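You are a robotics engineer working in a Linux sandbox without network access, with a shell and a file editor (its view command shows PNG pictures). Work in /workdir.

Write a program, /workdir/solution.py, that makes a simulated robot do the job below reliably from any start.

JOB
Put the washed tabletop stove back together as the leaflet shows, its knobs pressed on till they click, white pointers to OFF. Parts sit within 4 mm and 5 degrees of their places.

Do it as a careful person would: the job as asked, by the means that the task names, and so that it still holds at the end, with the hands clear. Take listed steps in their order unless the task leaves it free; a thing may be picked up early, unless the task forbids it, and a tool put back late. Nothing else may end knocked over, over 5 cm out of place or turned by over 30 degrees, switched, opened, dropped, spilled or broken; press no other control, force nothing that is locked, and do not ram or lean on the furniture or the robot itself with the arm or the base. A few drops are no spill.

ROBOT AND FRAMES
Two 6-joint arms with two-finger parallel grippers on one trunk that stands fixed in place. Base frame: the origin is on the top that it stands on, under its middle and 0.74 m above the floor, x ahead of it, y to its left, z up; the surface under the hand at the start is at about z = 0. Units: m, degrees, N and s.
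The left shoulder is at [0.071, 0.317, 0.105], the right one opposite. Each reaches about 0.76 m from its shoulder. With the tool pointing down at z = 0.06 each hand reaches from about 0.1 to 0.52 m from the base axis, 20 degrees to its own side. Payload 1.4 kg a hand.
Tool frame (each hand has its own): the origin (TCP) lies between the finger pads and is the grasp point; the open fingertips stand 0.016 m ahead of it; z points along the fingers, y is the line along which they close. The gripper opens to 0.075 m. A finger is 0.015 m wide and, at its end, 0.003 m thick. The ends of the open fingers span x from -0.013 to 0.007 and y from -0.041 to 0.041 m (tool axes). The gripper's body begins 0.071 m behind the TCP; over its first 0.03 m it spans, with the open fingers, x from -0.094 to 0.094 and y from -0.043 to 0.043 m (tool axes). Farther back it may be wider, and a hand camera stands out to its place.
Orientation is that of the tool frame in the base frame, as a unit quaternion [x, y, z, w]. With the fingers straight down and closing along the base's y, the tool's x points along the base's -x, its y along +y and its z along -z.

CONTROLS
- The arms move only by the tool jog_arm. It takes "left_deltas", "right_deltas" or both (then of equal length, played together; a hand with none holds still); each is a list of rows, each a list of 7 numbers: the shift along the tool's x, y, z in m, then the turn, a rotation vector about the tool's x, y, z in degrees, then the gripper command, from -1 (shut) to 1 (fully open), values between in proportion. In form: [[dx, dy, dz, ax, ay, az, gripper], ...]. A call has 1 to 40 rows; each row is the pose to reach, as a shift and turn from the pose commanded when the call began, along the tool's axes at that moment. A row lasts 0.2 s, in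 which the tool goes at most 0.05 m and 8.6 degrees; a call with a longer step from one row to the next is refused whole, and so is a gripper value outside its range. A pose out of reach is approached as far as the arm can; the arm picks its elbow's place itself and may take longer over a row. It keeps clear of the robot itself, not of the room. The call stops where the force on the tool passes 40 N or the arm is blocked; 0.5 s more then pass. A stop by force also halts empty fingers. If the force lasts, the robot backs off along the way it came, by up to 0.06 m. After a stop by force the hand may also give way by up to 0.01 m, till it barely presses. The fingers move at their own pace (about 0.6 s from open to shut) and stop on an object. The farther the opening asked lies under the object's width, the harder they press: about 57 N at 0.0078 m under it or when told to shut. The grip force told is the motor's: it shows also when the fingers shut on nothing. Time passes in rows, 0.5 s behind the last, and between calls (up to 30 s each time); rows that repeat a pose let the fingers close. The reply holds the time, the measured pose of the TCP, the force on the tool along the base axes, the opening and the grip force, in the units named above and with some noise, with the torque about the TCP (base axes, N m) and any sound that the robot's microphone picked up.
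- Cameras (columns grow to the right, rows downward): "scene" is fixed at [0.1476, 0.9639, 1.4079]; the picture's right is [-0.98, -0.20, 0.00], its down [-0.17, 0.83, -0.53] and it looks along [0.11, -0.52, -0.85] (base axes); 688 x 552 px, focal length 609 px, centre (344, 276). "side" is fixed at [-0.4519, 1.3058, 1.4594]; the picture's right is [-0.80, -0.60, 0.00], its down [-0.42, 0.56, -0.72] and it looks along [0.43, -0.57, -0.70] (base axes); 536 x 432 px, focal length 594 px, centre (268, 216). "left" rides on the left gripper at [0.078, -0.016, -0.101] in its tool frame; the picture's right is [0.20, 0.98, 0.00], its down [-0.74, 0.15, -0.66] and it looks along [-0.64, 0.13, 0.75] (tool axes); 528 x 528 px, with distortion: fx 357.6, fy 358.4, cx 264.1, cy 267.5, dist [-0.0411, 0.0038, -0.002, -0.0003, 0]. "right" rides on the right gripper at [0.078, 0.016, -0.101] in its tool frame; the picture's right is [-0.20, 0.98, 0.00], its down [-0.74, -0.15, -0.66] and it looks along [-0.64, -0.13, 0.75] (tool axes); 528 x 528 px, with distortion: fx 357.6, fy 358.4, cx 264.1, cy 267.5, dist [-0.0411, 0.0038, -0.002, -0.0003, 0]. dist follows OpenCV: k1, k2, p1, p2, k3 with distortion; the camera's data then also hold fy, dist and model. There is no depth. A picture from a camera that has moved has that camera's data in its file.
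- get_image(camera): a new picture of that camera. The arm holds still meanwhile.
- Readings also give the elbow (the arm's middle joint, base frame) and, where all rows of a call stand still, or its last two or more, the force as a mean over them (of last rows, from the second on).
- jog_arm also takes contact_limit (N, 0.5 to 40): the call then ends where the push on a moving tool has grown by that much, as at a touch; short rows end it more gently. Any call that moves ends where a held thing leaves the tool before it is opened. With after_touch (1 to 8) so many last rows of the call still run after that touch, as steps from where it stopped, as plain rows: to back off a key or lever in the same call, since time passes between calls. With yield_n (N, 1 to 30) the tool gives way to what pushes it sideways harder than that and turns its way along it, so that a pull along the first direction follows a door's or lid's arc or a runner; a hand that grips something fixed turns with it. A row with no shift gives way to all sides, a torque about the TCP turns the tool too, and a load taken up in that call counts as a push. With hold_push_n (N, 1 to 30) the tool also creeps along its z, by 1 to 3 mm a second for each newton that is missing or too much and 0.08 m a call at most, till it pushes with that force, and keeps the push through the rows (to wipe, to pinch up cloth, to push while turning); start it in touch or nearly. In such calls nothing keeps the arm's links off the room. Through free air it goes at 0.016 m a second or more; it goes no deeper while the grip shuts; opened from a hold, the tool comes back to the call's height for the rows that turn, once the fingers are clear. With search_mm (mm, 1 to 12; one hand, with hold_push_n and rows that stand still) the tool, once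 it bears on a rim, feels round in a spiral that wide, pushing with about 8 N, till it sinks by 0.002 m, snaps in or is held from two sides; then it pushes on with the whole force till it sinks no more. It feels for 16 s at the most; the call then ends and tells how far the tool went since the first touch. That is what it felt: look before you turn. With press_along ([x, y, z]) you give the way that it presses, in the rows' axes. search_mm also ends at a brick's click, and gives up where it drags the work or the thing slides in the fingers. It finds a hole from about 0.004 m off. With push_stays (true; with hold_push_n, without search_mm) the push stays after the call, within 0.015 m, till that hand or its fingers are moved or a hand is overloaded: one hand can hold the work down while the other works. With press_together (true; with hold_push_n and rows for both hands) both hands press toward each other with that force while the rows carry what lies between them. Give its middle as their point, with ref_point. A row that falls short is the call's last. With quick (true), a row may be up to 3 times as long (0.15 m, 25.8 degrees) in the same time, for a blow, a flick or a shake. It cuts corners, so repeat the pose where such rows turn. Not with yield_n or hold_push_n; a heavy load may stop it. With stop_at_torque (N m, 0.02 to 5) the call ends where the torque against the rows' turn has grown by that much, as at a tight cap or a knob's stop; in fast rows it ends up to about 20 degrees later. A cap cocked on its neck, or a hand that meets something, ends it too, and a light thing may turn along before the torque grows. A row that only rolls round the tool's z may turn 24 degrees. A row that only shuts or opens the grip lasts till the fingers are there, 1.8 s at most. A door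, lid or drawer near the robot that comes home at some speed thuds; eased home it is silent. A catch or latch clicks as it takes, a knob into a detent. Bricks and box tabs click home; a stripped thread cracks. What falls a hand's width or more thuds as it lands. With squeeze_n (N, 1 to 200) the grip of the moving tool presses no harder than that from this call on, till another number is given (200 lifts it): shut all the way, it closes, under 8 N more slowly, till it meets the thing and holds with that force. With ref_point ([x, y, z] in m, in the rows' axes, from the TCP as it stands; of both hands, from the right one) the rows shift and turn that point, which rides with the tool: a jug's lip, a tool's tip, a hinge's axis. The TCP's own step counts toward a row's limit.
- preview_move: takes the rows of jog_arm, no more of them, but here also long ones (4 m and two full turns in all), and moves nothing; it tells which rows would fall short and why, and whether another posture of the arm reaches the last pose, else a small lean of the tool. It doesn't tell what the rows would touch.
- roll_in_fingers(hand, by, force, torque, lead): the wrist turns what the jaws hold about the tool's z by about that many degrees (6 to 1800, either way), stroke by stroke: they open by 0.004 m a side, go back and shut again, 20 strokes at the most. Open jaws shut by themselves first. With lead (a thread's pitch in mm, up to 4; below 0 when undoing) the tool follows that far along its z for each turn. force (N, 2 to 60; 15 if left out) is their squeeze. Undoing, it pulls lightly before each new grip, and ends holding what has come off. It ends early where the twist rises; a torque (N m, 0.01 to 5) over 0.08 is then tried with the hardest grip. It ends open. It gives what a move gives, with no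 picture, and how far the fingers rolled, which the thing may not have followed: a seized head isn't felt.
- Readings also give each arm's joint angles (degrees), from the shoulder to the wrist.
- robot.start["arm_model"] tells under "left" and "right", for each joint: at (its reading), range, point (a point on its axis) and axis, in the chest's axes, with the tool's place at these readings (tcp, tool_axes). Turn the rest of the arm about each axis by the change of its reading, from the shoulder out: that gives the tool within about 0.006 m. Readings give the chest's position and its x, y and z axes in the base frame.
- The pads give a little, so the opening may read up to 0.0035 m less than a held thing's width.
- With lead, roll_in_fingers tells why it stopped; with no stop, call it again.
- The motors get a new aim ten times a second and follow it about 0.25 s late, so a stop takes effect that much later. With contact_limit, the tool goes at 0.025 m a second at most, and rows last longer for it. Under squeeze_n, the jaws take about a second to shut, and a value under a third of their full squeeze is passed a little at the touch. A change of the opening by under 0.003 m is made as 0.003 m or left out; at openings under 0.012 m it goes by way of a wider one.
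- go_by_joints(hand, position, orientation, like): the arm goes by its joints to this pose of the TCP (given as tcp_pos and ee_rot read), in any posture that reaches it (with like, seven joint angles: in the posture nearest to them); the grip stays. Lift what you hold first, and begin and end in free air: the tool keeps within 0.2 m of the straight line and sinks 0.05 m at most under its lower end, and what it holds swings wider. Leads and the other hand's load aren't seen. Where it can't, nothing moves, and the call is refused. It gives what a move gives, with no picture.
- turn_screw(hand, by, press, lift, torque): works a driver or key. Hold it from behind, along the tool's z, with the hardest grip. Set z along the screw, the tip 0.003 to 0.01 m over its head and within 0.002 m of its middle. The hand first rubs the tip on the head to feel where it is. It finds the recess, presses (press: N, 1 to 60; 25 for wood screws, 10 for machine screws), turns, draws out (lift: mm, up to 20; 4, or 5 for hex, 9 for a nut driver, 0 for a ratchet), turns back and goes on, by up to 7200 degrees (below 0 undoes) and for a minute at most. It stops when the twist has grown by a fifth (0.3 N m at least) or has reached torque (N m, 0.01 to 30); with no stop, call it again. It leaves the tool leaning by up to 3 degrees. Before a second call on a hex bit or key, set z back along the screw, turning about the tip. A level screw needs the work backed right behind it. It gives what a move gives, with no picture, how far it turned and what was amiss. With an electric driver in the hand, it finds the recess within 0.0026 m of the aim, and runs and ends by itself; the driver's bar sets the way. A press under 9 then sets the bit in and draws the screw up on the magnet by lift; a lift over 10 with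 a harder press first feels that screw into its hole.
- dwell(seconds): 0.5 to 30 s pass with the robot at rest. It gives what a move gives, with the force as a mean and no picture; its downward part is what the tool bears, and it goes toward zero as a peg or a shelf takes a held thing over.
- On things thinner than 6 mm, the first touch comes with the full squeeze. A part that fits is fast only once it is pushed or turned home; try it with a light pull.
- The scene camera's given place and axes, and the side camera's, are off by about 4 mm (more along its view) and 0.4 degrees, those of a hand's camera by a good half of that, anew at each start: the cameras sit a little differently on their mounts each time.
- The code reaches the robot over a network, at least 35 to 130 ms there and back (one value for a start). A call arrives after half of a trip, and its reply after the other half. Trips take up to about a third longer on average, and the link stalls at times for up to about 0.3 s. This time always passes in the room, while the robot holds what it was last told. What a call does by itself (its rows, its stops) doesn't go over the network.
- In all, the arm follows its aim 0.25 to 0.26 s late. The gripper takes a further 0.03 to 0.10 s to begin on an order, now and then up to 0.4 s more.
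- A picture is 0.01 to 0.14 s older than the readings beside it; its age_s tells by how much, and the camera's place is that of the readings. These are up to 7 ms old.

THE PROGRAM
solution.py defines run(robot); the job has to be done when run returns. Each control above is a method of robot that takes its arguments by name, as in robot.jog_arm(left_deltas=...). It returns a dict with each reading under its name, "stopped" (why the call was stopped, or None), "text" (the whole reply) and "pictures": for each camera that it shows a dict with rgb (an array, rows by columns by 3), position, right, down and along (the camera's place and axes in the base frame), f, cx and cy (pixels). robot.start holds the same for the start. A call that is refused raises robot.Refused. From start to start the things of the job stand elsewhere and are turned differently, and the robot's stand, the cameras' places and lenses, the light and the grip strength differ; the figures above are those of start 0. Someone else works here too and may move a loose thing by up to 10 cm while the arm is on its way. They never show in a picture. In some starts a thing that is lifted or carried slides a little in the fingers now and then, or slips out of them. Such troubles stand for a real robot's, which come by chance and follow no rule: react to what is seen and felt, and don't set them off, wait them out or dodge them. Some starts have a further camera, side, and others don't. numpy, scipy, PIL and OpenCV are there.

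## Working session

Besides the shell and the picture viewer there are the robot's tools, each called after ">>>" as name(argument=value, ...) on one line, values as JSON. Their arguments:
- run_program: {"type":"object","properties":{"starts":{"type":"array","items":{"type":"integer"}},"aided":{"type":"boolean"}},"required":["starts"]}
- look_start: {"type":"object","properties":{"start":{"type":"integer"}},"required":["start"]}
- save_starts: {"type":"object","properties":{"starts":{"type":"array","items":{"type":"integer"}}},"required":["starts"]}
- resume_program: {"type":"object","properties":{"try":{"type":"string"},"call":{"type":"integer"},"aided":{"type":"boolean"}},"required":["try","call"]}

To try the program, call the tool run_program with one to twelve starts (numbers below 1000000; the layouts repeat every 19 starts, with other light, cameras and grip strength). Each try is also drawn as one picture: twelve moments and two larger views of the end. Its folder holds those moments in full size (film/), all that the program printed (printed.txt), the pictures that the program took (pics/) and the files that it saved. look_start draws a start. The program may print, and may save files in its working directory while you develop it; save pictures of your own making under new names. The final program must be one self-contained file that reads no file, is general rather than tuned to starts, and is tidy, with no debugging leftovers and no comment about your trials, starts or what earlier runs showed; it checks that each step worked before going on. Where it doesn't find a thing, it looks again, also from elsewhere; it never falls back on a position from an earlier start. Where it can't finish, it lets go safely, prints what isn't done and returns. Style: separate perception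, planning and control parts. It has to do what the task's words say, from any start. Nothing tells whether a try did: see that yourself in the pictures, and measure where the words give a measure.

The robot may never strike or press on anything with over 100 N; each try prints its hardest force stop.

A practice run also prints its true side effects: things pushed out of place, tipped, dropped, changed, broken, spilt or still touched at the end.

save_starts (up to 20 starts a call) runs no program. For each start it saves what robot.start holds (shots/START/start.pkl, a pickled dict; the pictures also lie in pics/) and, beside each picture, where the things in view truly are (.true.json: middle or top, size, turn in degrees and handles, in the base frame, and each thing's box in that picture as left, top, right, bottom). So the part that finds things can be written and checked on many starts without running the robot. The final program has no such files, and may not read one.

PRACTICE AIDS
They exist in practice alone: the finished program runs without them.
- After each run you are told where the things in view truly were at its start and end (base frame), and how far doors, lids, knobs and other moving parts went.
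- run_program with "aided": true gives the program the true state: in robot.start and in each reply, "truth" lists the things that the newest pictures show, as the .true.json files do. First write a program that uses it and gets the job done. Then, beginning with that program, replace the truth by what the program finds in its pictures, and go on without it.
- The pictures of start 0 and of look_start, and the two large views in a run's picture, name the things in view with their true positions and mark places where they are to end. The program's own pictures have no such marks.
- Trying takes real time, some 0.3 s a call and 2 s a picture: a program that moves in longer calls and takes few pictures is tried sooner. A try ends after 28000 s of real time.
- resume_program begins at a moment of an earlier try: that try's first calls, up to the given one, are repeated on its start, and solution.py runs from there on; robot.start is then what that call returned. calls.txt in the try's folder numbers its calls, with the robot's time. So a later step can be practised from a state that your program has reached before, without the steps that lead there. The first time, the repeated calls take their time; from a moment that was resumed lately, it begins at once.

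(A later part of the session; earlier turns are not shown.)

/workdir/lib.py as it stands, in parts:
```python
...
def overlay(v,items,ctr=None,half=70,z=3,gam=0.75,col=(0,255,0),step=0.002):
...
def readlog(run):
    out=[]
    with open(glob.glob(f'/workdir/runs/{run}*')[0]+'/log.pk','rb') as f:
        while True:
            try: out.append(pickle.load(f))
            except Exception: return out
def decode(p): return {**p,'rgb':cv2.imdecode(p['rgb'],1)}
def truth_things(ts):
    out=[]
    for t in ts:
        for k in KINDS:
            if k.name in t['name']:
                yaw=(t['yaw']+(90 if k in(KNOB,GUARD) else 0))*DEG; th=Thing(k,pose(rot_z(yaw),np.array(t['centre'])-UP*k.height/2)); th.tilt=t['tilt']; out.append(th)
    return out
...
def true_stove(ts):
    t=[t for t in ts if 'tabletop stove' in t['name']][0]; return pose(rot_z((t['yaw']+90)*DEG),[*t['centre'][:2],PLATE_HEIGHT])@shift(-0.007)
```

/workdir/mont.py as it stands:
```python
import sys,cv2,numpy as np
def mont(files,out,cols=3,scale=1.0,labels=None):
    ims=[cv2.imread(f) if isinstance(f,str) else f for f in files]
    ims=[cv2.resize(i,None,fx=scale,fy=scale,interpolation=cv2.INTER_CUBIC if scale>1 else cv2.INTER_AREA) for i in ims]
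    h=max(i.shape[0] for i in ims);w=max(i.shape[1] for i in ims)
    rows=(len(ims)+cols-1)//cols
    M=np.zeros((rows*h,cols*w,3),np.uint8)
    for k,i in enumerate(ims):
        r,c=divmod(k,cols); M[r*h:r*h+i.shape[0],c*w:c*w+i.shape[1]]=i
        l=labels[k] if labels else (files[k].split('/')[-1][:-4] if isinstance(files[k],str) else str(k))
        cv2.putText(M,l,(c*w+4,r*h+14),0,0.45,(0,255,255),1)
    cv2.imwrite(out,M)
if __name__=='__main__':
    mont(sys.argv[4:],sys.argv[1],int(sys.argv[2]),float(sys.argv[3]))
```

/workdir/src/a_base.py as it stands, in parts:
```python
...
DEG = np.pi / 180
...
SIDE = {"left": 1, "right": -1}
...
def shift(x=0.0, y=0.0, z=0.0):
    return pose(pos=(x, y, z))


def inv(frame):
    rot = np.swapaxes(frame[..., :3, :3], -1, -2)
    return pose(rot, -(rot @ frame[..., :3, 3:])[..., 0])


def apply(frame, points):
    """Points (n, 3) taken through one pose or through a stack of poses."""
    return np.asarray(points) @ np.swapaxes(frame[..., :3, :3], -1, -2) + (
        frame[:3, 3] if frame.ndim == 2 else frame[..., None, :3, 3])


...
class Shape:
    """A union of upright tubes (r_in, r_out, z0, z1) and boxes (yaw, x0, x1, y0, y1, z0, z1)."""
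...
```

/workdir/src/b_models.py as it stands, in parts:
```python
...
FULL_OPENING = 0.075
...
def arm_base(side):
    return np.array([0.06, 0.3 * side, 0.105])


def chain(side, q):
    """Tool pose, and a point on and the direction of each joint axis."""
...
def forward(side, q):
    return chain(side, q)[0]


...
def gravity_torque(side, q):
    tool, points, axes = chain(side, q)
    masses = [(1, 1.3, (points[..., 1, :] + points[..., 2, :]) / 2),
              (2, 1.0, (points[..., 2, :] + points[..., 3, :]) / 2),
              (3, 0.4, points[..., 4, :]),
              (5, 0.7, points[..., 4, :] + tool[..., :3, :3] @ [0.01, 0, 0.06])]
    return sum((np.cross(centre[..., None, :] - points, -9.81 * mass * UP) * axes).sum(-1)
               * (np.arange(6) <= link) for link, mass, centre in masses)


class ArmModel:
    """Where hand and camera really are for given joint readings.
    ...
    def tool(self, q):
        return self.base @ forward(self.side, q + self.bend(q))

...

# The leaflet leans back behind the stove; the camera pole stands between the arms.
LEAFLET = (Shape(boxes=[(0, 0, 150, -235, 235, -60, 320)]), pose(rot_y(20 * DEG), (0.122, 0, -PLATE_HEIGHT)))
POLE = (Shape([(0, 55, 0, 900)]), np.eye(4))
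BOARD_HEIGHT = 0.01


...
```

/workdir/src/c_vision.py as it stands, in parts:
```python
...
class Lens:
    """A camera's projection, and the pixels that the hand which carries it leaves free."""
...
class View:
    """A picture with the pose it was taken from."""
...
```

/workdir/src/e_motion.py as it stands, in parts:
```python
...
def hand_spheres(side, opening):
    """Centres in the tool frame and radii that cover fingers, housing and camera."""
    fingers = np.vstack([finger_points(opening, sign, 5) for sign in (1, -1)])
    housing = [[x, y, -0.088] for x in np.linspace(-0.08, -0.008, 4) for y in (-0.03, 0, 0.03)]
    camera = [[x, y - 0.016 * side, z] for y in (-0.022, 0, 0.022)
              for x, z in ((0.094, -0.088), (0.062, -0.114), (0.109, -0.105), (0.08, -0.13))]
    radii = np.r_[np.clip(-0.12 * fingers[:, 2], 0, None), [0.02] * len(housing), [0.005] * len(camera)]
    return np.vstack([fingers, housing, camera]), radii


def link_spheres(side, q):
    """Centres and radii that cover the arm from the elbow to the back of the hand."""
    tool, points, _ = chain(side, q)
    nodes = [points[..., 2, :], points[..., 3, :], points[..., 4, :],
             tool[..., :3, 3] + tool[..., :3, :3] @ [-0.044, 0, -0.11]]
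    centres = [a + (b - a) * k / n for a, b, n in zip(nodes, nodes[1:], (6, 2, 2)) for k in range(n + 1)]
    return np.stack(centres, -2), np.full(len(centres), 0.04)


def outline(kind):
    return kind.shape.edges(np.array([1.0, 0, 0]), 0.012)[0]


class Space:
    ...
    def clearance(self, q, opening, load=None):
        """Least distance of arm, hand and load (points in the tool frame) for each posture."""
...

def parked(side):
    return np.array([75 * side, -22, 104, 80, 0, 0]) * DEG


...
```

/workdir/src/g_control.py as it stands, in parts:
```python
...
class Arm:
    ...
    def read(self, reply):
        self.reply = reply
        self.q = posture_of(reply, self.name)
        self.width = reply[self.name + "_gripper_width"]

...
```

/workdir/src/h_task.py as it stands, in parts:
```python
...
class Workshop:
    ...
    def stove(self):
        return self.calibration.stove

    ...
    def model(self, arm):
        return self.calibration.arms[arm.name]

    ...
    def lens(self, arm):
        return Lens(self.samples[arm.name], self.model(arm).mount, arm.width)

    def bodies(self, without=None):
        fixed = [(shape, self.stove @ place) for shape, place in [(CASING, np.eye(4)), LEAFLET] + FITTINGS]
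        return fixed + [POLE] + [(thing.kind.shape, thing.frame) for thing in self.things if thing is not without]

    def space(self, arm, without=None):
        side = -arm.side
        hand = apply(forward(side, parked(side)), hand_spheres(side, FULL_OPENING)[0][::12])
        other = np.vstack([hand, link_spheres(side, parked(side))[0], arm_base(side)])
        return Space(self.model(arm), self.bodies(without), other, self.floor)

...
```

View /workdir/v/a.png

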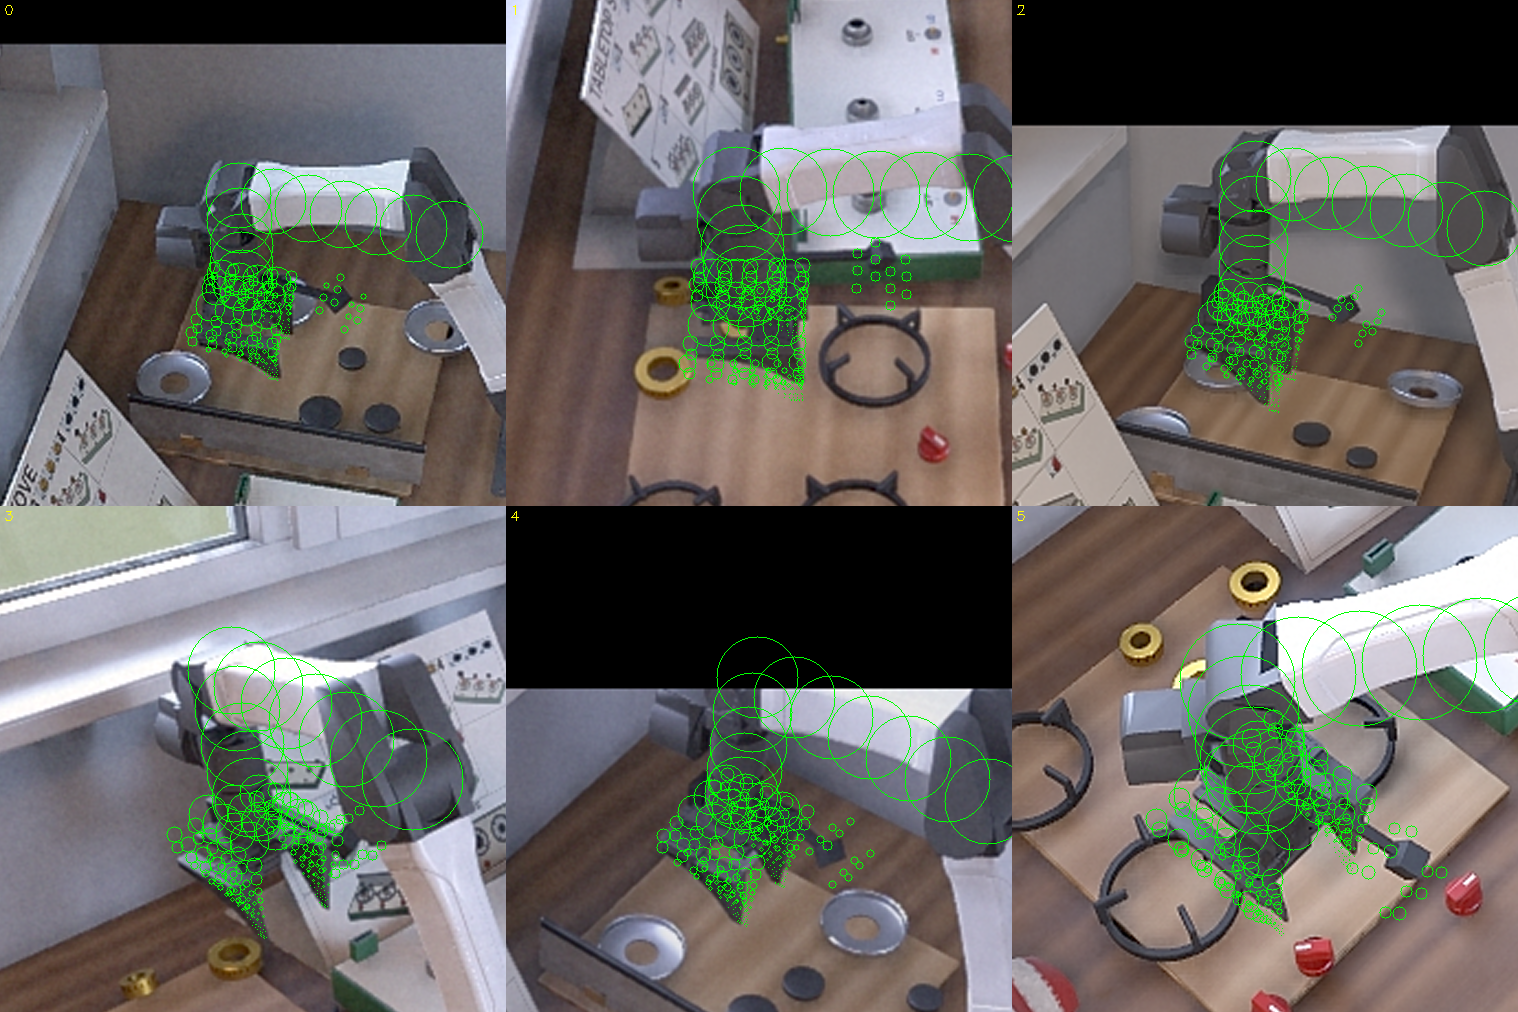

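```bash
cd /workdir; export OMP_NUM_THREADS=1; python3 - <<'E'
s=open('src/e_motion.py').read()
a=s.index("    camera = [[x, y - 0.016"); b=s.index("    radii = np.r_[np.clip")
s=s[:a]+'''    camera = [[x, y - 0.016 * side, z] for y in (-0.014, 0.014)
              for x, z in ((0.087, -0.09), (0.104, -0.111), (0.067, -0.108), (0.04, -0.115))]
'''+s[b:]
a=s.index("    tool, points, _ = chain(side, q)"); b=s.index("def outline")
s=s[:a]+'''    tool, points, axes = chain(side, q)
    elbow, pitch, swivel = (points[..., k, :] for k in (2, 3, 4))
    links = [(elbow, pitch, 6), (swivel - 0.07 * axes[..., 4, :], swivel, 2),
             (swivel, tool[..., :3, 3] + tool[..., :3, :3] @ [-0.044, 0, -0.11], 2)]
    centres = [a + (b - a) * k / n for a, b, n in links for k in range(n + 1)]
    return np.stack(centres, -2), np.full(len(centres), 0.042)


'''+s[b:]
s=s.replace('''def parked(side):
    return np.array([75 * side, -22, 104, 80, 0, 0]) * DEG
''','''def parking(space):
    """A folded posture, turned as far away from the other arm as there is room for."""
    q = np.array([[heading * space.model.side, -22, 104, 80, 0, 0] for heading in range(75, 0, -10)]) * DEG
    return q[np.argmax(np.minimum(space.clearance(q, FULL_OPENING), 0.04))]
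''')
open('src/e_motion.py','w').write(s)
s=open('src/b_models.py').read()
s=s.replace('''# The leaflet leans back behind the stove; the camera pole stands between the arms.
''','''# The leaflet leans back behind the stove; the camera pole stands between the arms.
''').replace('''BOARD_HEIGHT = 0.01
''','''# The arms keep to the table round the stove: beyond it are walls and the window sill.
BOUNDS = Shape(boxes=[(0, -900, 900, -1000, -745, -100, 900), (0, -900, 900, 850, 1000, -100, 900),
                      (0, 375, 900, -900, 900, -100, 900)])
BOARD_HEIGHT = 0.01
''').replace("Shape(boxes=[(0, 0, 150, -235, 235, -60, 320)])","Shape(boxes=[(0, 0, 150, -225, 225, -60, 320)])")
open('src/b_models.py','w').write(s)
s=open('src/h_task.py').read()
s=s.replace("return fixed + [POLE] +","fixed += [POLE, (BOUNDS, shift(*self.stove[:3, 3]))]\n        return fixed +")
s=s.replace('''        side = -arm.side
        hand = apply(forward(side, parked(side)), hand_spheres(side, FULL_OPENING)[0][::12])
        other = np.vstack([hand, link_spheres(side, parked(side))[0], arm_base(side)])
''','''        side, q = -arm.side, self.other(arm).q
        hand = apply(forward(side, q), hand_spheres(side, FULL_OPENING)[0][::12])
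        other = np.vstack([hand, link_spheres(side, q)[0], arm_base(side)])
''')
open('src/h_task.py','w').write(s)
E
cat >> lib.py <<'E'
def dataset(run):
    L=readlog(run); cal=[e[2] for e in L if e[0]=='note' and e[1]=='cal'][0]; V=[]; ts={}
    for e in L:
        if e[0]=='get_image' or e[0]=='start':
            for t in e[2].get('truth',[]): ts[t['name'],tuple(t['centre'])]=t
        if e[0]=='get_image': last=e[2]
        if e[0]=='note' and e[1]=='view':
            n=e[2]; h=n['arm']; p=decode(last['pictures'][h]); m=ArmModel(SIDE[h],cal['mounts'][h],cal['errors'][h])
            v=View(p,Lens(p,m.mount,n['width']),n['frame']); v.tag=n['tag']; v.arm=h; V.append(v)
    ts=list(ts.values()); fix=cal['stove']@inv(true_stove(ts)); th=truth_things(ts)
    for t in th: t.frame=shift(*(cal['stove']-true_stove(ts))[:3,3])@t.frame
    return cal,V,th
RUNS=['008_start3']+[f'009_start{i}' for i in (39,40,42,43,47,53)]
E
cat > t.py <<'E'
from lib import *
ims=[]
for r in RUNS[1:6]:
    cal,V,th=dataset(r); S=[v for v in V if v.tag=='sweep']
    for v in (S[0],S[2],S[7],S[8]):
        im=overlay(v,[(t.kind.shape,t.frame) for t in th],None,z=0.75,gam=1,step=0.012); 
        cs,_=cv2.findContours(cv2.resize((v.lens.room>0).astype('u1'),None,fx=.75,fy=.75),cv2.RETR_LIST,cv2.CHAIN_APPROX_NONE); cv2.drawContours(im,cs,-1,(255,255,0),1); ims.append(im)
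mont(ims,'v/a.png',4)
E
python3 t.py
```

```text
(no output)
```

View /workdir/v/a.png

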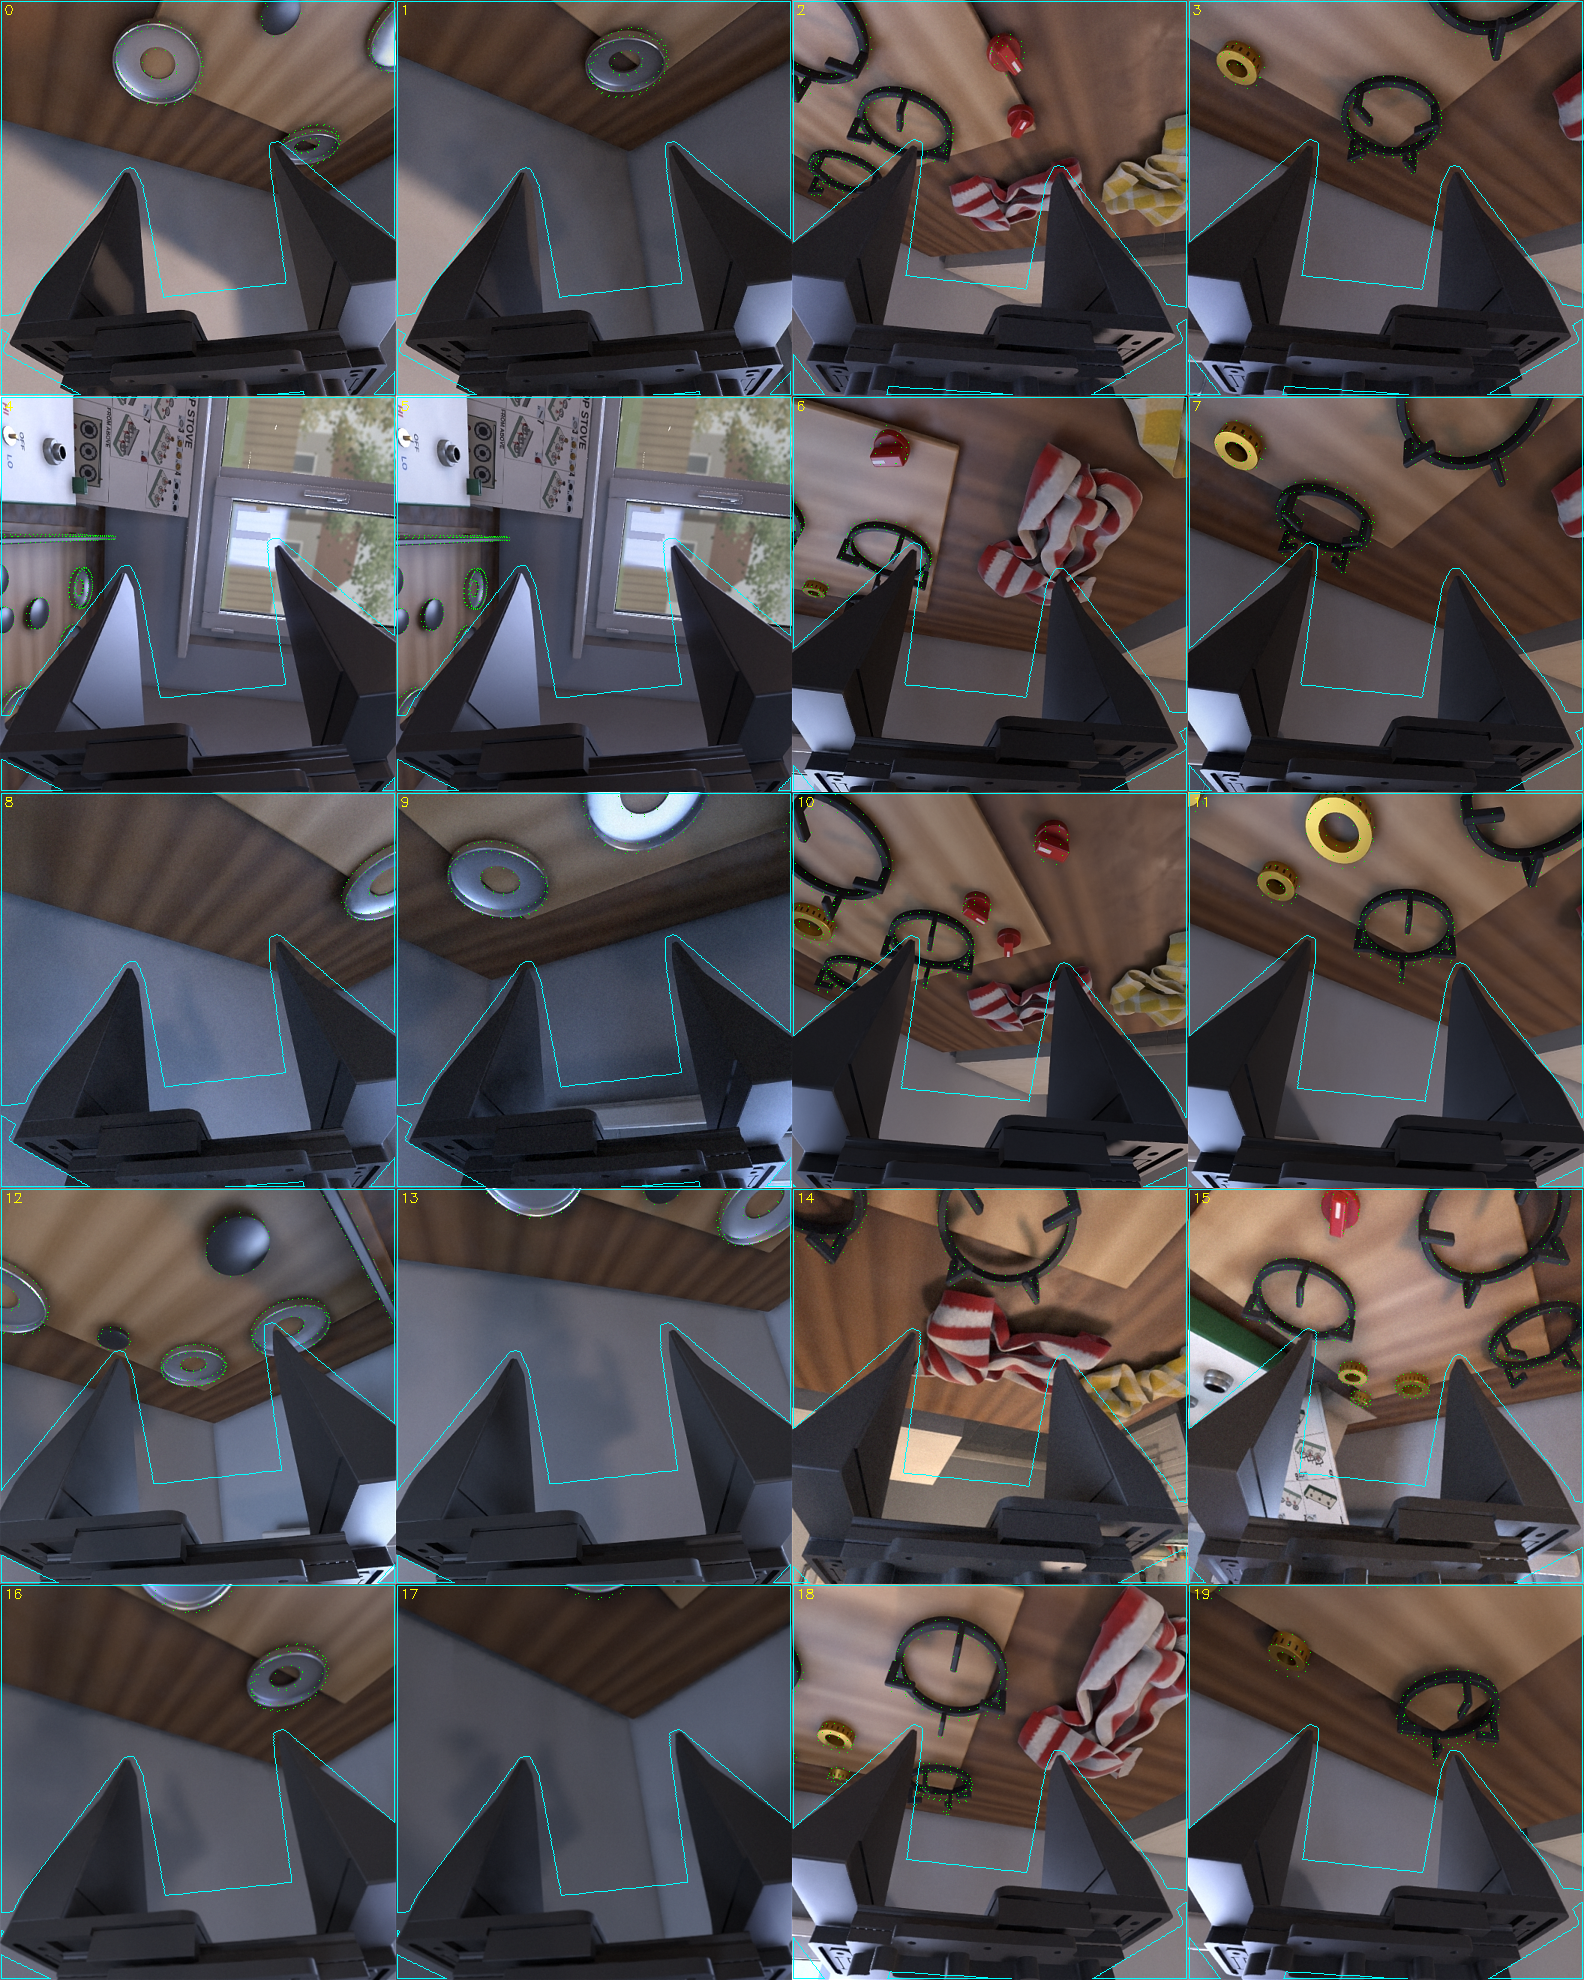

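```bash
cd /workdir && ls && wc -l src/*.py && cat src/a_base.py src/b_models.py
```

```text
__pycache__
build.sh
cal1.pkl
cal1.py
cal2.py
cal3.py
cal4.pkl
cal4.py
cal5.pkl
cal5.py
cal_004_start0.pkl
cal_004_start11.pkl
dev.py
dims.py
exp.py
kin.py
lib.py
m0.py
m1.py
m2.pkl
m2.py
m3.py
meas.py
mont.py
pics
runs
shots
solution.py
src
start0
t.py
tail1.py
v
vis.py
  185 src/a_base.py
  202 src/b_models.py
  340 src/c_vision.py
  126 src/e_motion.py
   88 src/g_control.py
  115 src/h_task.py
 1056 total
"""Reassemble the tabletop stove with two arms.

Sections: geometry, models, perception, planning, control, task.
Lengths are in metres, angles in radians, poses are 4x4 matrices.
"""
import dataclasses
import functools

import cv2
import numpy as np
from scipy.spatial.transform import Rotation

cv2.setNumThreads(1)

# ======================================================================
# Geometry
# ======================================================================
MM = 0.001
DEG = np.pi / 180
UP = np.array([0.0, 0.0, 1.0])
SIDE = {"left": 1, "right": -1}


def axis_rotation(axis, angle):
    """Rotation matrices about a coordinate axis; angle may be an array."""
    angle = np.asarray(angle, float)
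    i, j = (axis + 1) % 3, (axis + 2) % 3
    rot = np.zeros(angle.shape + (3, 3))
    rot[..., axis, axis] = 1
    rot[..., i, i] = rot[..., j, j] = np.cos(angle)
    rot[..., j, i] = np.sin(angle)
    rot[..., i, j] = -rot[..., j, i]
    return rot


def rot_x(angle):
    return axis_rotation(0, angle)


def rot_y(angle):
    return axis_rotation(1, angle)


def rot_z(angle):
    return axis_rotation(2, angle)


def pose(rot=np.eye(3), pos=(0, 0, 0)):
    rot, pos = np.asarray(rot, float), np.asarray(pos, float)
    out = np.zeros(np.broadcast_shapes(rot.shape[:-2], pos.shape[:-1]) + (4, 4))
    out[..., :3, :3], out[..., :3, 3], out[..., 3, 3] = rot, pos, 1
    return out


def shift(x=0.0, y=0.0, z=0.0):
    return pose(pos=(x, y, z))


def inv(frame):
    rot = np.swapaxes(frame[..., :3, :3], -1, -2)
    return pose(rot, -(rot @ frame[..., :3, 3:])[..., 0])


def apply(frame, points):
    """Points (n, 3) taken through one pose or through a stack of poses."""
    return np.asarray(points) @ np.swapaxes(frame[..., :3, :3], -1, -2) + (
        frame[:3, 3] if frame.ndim == 2 else frame[..., None, :3, 3])


def from_vector(vector):
    """Pose from a shift and a rotation vector."""
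    vector = np.array(vector, float)
    return pose(Rotation.from_rotvec(vector[..., 3:]).as_matrix(), vector[..., :3])


def to_vector(frame):
    turn = Rotation.from_matrix(frame[..., :3, :3]).as_rotvec()
    return np.concatenate([frame[..., :3, 3], turn], -1)


def norm(vectors):
    return np.linalg.norm(vectors, axis=-1)


def unit(vectors):
    return vectors / np.maximum(norm(vectors)[..., None], 1e-12)


def wrap(angle, period=2 * np.pi):
    return (angle + period / 2) % period - period / 2


def yaw_of(frame):
    return np.arctan2(frame[1, 0] - frame[0, 1], frame[0, 0] + frame[1, 1])


def tilt_of(frame):
    return np.arccos(np.clip(frame[2, 2], -1, 1))


def tool_rotation(yaw, lean):
    """Fingers down, leaning forward by lean towards the compass direction yaw."""
    return rot_z(yaw) @ rot_y(-np.asarray(lean)) @ np.diag([-1.0, 1.0, -1.0])


class Shape:
    """A union of upright tubes (r_in, r_out, z0, z1) and boxes (yaw, x0, x1, y0, y1, z0, z1)."""

    def __init__(self, tubes=(), boxes=()):
        self.tubes = np.array(tubes, float).reshape(-1, 4) * MM
        boxes = np.array(boxes, float).reshape(-1, 7)
        self.turns = rot_z(boxes[:, 0] * DEG)
        self.low, self.high = boxes[:, 1::2] * MM, boxes[:, 2::2] * MM
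        reach = [np.hypot(r, max(abs(a), abs(b))) for _, r, a, b in self.tubes]
        self.reach = max(reach + list(norm(np.maximum(abs(self.low), abs(self.high)))))

    def distance(self, points):
        """Signed distance of the points from the surface."""
        best = np.full(points.shape[:-1], np.inf)
        radial = np.hypot(points[..., 0], points[..., 1])
        for r_in, r_out, z0, z1 in self.tubes:
            a = np.maximum(radial - r_out, r_in - radial) if r_in else radial - r_out
            b = np.maximum(points[..., 2] - z1, z0 - points[..., 2])
            outer = np.hypot(np.maximum(a, 0), np.maximum(b, 0))
            best = np.minimum(best, outer + np.minimum(np.maximum(a, b), 0))
        for turn, low, high in zip(self.turns, self.low, self.high):
            gap = abs(points @ turn - (low + high) / 2) - (high - low) / 2
            best = np.minimum(best, norm(np.maximum(gap, 0)) + np.minimum(gap.max(-1), 0))
        return best

    def hit(self, eye, rays):
        """For rays eye + t * ray, the first t inside the shape (inf where they miss)."""
        rays = np.where(abs(rays) < 1e-9, 1e-9, rays)
        best = np.full(len(rays), np.inf)
        a = rays[:, 0] ** 2 + rays[:, 1] ** 2
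        mid = -(rays[:, :2] @ eye[:2]) / a
        near = mid ** 2 - eye[:2] @ eye[:2] / a
        for r_in, r_out, z0, z1 in self.tubes:
            t0, t1 = (z0 - eye[2]) / rays[:, 2], (z1 - eye[2]) / rays[:, 2]
            outer = np.sqrt(np.maximum(near + r_out ** 2 / a, 0))
            inner = np.sqrt(np.maximum(near + r_in ** 2 / a, 0))
            enter = np.maximum(np.minimum(t0, t1), mid - outer)
            enter = np.where(abs(enter - mid) < inner, mid + inner, enter)
            leave = np.minimum(np.maximum(t0, t1), mid + outer)
            best = np.where((enter < leave) & (leave > 0), np.minimum(best, enter), best)
        for turn, low, high in zip(self.turns, self.low, self.high):
            origin, along = eye @ turn, rays @ turn + 1e-12
            t0, t1 = (low - origin) / along, (high - origin) / along
            enter, leave = np.minimum(t0, t1).max(1), np.maximum(t0, t1).min(1)
            best = np.where((enter < leave) & (leave > 0), np.minimum(best, enter), best)
        return best

    def edges(self, eye, step, like=None):
        """Points and tangents on all edges, and on the tubes' outlines as seen from eye."""
        like = like or self
        points, tangents = [], []

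        def add_line(a, b, length):
            count = max(1, int(length / step))
            points.append(a + np.outer((np.arange(count) + 0.5) / count, b - a))
            tangents.append(np.tile(unit(b - a), (count, 1)))

        for (r_in, r_out, z0, z1), size in zip(self.tubes, like.tubes):
            for radius, nominal in ((r_in, size[0]), (r_out, size[1])):
                if nominal > 0:
                    angle = np.linspace(0, 2 * np.pi, int(2 * np.pi * nominal / step), False)
                    c, s = np.cos(angle), np.sin(angle)
                    for z in (z0, z1) if size[3] - size[2] > 2.5 * MM else (z1,):
                        points.append(np.stack([radius * c, radius * s, 0 * c + z], 1))
                        tangents.append(np.stack([-s, c, 0 * c], 1))
            spread = np.arccos(min(1.0, r_out / max(norm(eye[:2]), 1e-6)))
            for angle in np.arctan2(eye[1], eye[0]) + np.array([-spread, spread]):
                foot = np.array([r_out * np.cos(angle), r_out * np.sin(angle), z0])
                add_line(foot, foot + UP * (z1 - z0), size[3] - size[2])
        for turn, low, high, size in zip(self.turns, self.low, self.high, like.high - like.low):
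            for axis in np.nonzero(size > step)[0]:
                for corner in range(4):
                    a = low.copy()
                    for bit in (0, 1):
                        if corner >> bit & 1:
                            a[(axis + 1 + bit) % 3] = high[(axis + 1 + bit) % 3]
                    b = a.copy()
                    b[axis] = high[axis]
                    add_line(turn @ a, turn @ b, size[axis])
        return np.vstack(points), np.vstack(tangents)


# ======================================================================
# Models: the arms, the stove and its parts
# ======================================================================
JOINT_LOW = np.array([-148, -88, 2, -88, -88, -118]) * DEG
JOINT_HIGH = np.array([148, 118, 175, 88, 88, 118]) * DEG
SHOULDER_OFFSET, UPPER_ARM, WRIST_LINK = 0.02, 0.264, 0.0742
FOREARM = np.array([-0.0604, 0.0, 0.2449])
HAND = np.array([0.044, 0.0, 0.1665])
FULL_OPENING = 0.075
# A finger from its tip backwards: tool z, x of its back edge, thickness.
FINGER = np.array([[16, -5, 2], [8, -11, 3.5], [0, -17, 5], [-10, -28, 6.5], [-20, -40, 11],
                   [-30, -57, 15], [-40, -80, 19], [-55, -98, 24], [-71, -98, 24]]) * MM
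FINGER_FRONT = 6 * MM


def arm_base(side):
    return np.array([0.06, 0.3 * side, 0.105])


def chain(side, q):
    """Tool pose, and a point on and the direction of each joint axis."""
    q = np.moveaxis(np.asarray(q, float), -1, 0)
    turret = rot_z(q[0])
    upper = turret @ rot_y(q[1])
    fore = upper @ rot_y(q[2])
    wrist = fore @ rot_y(q[3])
    hand = wrist @ rot_x(q[4]) @ rot_z(q[5])
    shoulder = arm_base(side) + turret[..., 0] * SHOULDER_OFFSET
    elbow = shoulder + upper[..., 2] * UPPER_ARM
    pitch = elbow + fore @ FOREARM
    swivel = pitch + wrist[..., 2] * WRIST_LINK
    points = [0 * shoulder + arm_base(side), shoulder, elbow, pitch, swivel, swivel]
    axes = [turret[..., 2]] + [turret[..., 1]] * 3 + [wrist[..., 0], hand[..., 2]]
    return pose(hand, swivel + hand @ HAND), np.stack(points, -2), np.stack(axes, -2)


def forward(side, q):
    return chain(side, q)[0]


def inverse(side, tool):
    """Joint angles for tool poses; NaN where a pose is out of reach."""
    swivel = tool[..., :3, 3] - tool[..., :3, :3] @ HAND - arm_base(side)
    turret = np.arctan2(swivel[..., 1], swivel[..., 0])
    rest = rot_z(-turret) @ tool[..., :3, :3]
    pitch = np.arctan2(rest[..., 0, 2], rest[..., 2, 2]) % (2 * np.pi)
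    out = norm(swivel[..., :2]) - SHOULDER_OFFSET - WRIST_LINK * np.sin(pitch)
    up = swivel[..., 2] - WRIST_LINK * np.cos(pitch)
    fore = norm(FOREARM)
    cosine = (out ** 2 + up ** 2 - UPPER_ARM ** 2 - fore ** 2) / (2 * UPPER_ARM * fore)
    bend = np.arccos(np.where(abs(cosine) <= 1, cosine, np.nan))
    shoulder = np.arctan2(out, up) - np.arctan2(fore * np.sin(bend), UPPER_ARM + fore * cosine)
    elbow = bend + np.arctan2(-FOREARM[0], FOREARM[2])
    return np.stack([turret, shoulder, elbow, pitch - shoulder - elbow,
                     np.arcsin(np.clip(-rest[..., 1, 2], -1, 1)),
                     np.arctan2(rest[..., 1, 0], rest[..., 1, 1])], -1)


def joint_room(q):
    """How far the nearest joint is from its limit; negative if a posture is impossible."""
    return np.nan_to_num(np.minimum(q - JOINT_LOW, JOINT_HIGH - q).min(-1), nan=-1.0)


def gravity_torque(side, q):
    tool, points, axes = chain(side, q)
    masses = [(1, 1.3, (points[..., 1, :] + points[..., 2, :]) / 2),
              (2, 1.0, (points[..., 2, :] + points[..., 3, :]) / 2),
              (3, 0.4, points[..., 4, :]),
              (5, 0.7, points[..., 4, :] + tool[..., :3, :3] @ [0.01, 0, 0.06])]
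    return sum((np.cross(centre[..., None, :] - points, -9.81 * mass * UP) * axes).sum(-1)
               * (np.arange(6) <= link) for link, mass, centre in masses)


class ArmModel:
    """Where hand and camera really are for given joint readings.

    Its errors: base shift and tilt (5), joint zeros (6), joint flex per N m (6), camera mount (6).
    """
    USUAL = np.r_[0.012, 0, -0.002, 0, -0.8 * DEG, np.array([0, 0, -0.4, 2.5, 0.8, 1]) * DEG,
                  np.array([0, 0.06, 0.19, 0.53, 1.8, 3.8]) * DEG, np.zeros(6)]
    SPREAD = np.r_[0.012, 0.005, 0.005, 0.3 * DEG, 0.7 * DEG,
                   np.array([0.8, 0.6, 0.8, 2.5, 2, 2.5]) * DEG,
                   np.array([0.01, 0.04, 0.08, 0.3, 0.8, 1.5]) * DEG, [0.002] * 3, [0.2 * DEG] * 3]

    def __init__(self, side, mount, errors=USUAL):
        self.side, self.nominal_mount, self.errors = side, mount, np.array(errors)
        foot = shift(*arm_base(side))
        self.base = foot @ from_vector(np.r_[errors[:5], 0]) @ inv(foot)
        self.mount = mount @ from_vector(errors[17:])

    def bend(self, q):
        return self.errors[5:11] + self.errors[11:17] * gravity_torque(self.side, q)

    def tool(self, q):
        return self.base @ forward(self.side, q + self.bend(q))

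    def joints(self, tool):
        q = inverse(self.side, inv(self.base) @ tool)
        return q - self.bend(q - self.errors[5:11])

    def camera(self, q, read_camera):
        mount = inv(forward(self.side, q)) @ read_camera
        return self.tool(q) @ mount @ inv(self.nominal_mount) @ self.mount


def finger_points(opening, sign, across=2):
    """Points on the inner and outer face of one finger."""
    return np.array([[x, sign * (opening / 2 + y), z] for z, back, thickness in FINGER
                     for x in np.linspace(back, FINGER_FRONT, across) for y in (0, thickness)])


# The stove's frame: middle of its top plate, x to the back, z up.
PLATE_HEIGHT, PLATE_DEPTH, PLATE_WIDTH = 0.056, 0.2012, 0.452
BURNER_PITCH, BURNER_X, STEM_X, CLIP_X = 0.1456, 0.018, -0.0783, 0.0936
BURNERS = {"large": 1, "small": 0, "medium": -1}
POSTS = {size: Shape([(0, 18.5, 0, 12), (bore, bore + 1.75, 12, 22)])
         for size, bore in (("large", 13.95), ("small", 6.35), ("medium", 9.7))}
STEM = Shape([(0, 11, 0, 2.9), (0, 2.9, 2.9, 10.6)])
CLIP = Shape(boxes=[(0, -5.8, -2.1, -14.3, 11.5, 0, 24.8), (0, 2.1, 5.8, -14.3, 11.5, 0, 24.8),
                    (0, -5.8, 5.8, 11.5, 15.4, 0, 24.8)])
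CASING = Shape(boxes=[(0, -105, 105, -230, 230, -56, 0)])
FITTINGS = ([(POSTS[size], shift(BURNER_X, k * BURNER_PITCH)) for size, k in BURNERS.items()]
            + [(STEM, shift(STEM_X, k * BURNER_PITCH)) for k in BURNERS.values()]
            + [(CLIP, shift(CLIP_X, 0.19)), (CLIP, pose(rot_z(np.pi), (CLIP_X, -0.19, 0)))])


def oval(centre, width, height):
    angle = np.linspace(0, 2 * np.pi, 25)
    return np.c_[centre + width * np.cos(angle), height * np.sin(angle)]


# The words round each stem: their place beside it, and their strokes in mm as one reads them.
WORDS = {
    "HI": ((0.0, 0.0312), [[(-5.45, -4.85), (-5.45, 4.85)], [(0.97, -4.85), (0.97, 4.85)],
                           [(-5.45, 0), (0.97, 0)], [(5.45, -4.85), (5.45, 4.85)]]),
    "LO": ((0.0, -0.0311), [[(-7.3, -4.85), (-7.3, 4), (-1.45, 4)], oval(3.7, 3.7, 4.1)]),
    "OFF": ((0.0279, 0.0002), [oval(-7.3, 3.3, 3.6), [(-0.97, 4.35), (-0.97, -3.5), (4.2, -3.5)],
                               [(-0.97, 0.2), (3.9, 0.2)], [(6.4, 0.2), (11.35, 0.2)],
                               [(6.4, 4.35), (6.4, -3.5), (11.65, -3.5)]]),
}
LETTERING = [(word, np.array([STEM_X + x, k * BURNER_PITCH + y, 0.0]))
             for k in (-1, 0, 1) for word, ((x, y), _) in WORDS.items()]

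# The leaflet leans back behind the stove; the camera pole stands between the arms.
LEAFLET = (Shape(boxes=[(0, 0, 150, -225, 225, -60, 320)]), pose(rot_y(20 * DEG), (0.122, 0, -PLATE_HEIGHT)))
POLE = (Shape([(0, 55, 0, 900)]), np.eye(4))
# The arms keep to the table round the stove: beyond it are walls and the window sill.
BOUNDS = Shape(boxes=[(0, -900, 900, -1000, -745, -100, 900), (0, -900, 900, 850, 1000, -100, 900),
                      (0, 375, 900, -900, 900, -100, 900)])
BOARD_HEIGHT = 0.01


@dataclasses.dataclass(eq=False)
class Kind:
    """A sort of part. Its frame has the origin in the middle of its underside, z up."""
    name: str
    family: str
    shape: Shape
    radius: float
    height: float
    turns: int      # it looks the same so many times in a full turn; 0 for round parts
    seats: list     # its places in the stove's frame
    lead: float     # how far above its seat it first meets what guides it


def burner_seats(z, x=BURNER_X, sizes=BURNERS):
    return [shift(x, BURNERS[size] * BURNER_PITCH, z) for size in sizes]


BOWL = Kind("drip bowl", "bowl", Shape([(21.4, 50, 0, 3), (50, 52, 3, 14)]),
            0.052, 0.014, 0, burner_seats(0), 0.012)
RINGS = [Kind(size + " flame ring", "ring", Shape([(bore, radius, 0, 17)]),
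              radius * MM, 0.017, 0, burner_seats(0.012, sizes=[size]), 0.010)
         for size, bore, radius in (("large", 17.9, 29), ("small", 10.3, 19.5), ("medium", 13.75, 24))]
COVERS = [Kind(size + " flame cover", "cover", Shape([(0, radius, 6, 13.1), (0, spigot, 0, 6)]),
               radius * MM, 0.014, 0, burner_seats(0.023, sizes=[size]), 0.006)
          for size, spigot, radius in (("large", 16, 30), ("small", 8.3, 20.5), ("medium", 12, 25))]
SUPPORT = Kind("pot support", "support",
               Shape([(54, 60.5, 0, 11.7)], [(yaw, *box) for yaw in (45, 135, 225, 315) for box in (
                   (55.4, 63, -2.6, 2.6, 11.7, 34), (35, 63, -2.6, 2.6, 34, 44.8))]),
               0.063, 0.045, 4, burner_seats(0), 0.014)
GUARD = Kind("wind guard", "guard",
             Shape(boxes=[(0, -1, 1, -200, 200, 0, 67), (0, -4, 4, -200, 200, 67, 75)]),
             0.2, 0.075, 2, [shift(CLIP_X)], 0.025)
KNOB = Kind("knob", "knob", Shape([(0, 16, 0, 9.1)], [(0, -14.9, 14.9, -5.4, 5.4, 9.1, 25.2)]),
            0.016, 0.026, 1, burner_seats(0.003, STEM_X), 0.0095)
STEPS = [[BOWL], RINGS, COVERS, [SUPPORT], [GUARD], [KNOB]]
KINDS = [kind for step in STEPS for kind in step]


@dataclasses.dataclass(eq=False)
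class Thing:
    """A part that has been seen."""
    kind: Kind
    frame: np.ndarray
    score: float = 0.0

    @property
    def middle(self):
        return apply(self.frame, UP * self.kind.height / 2)
```

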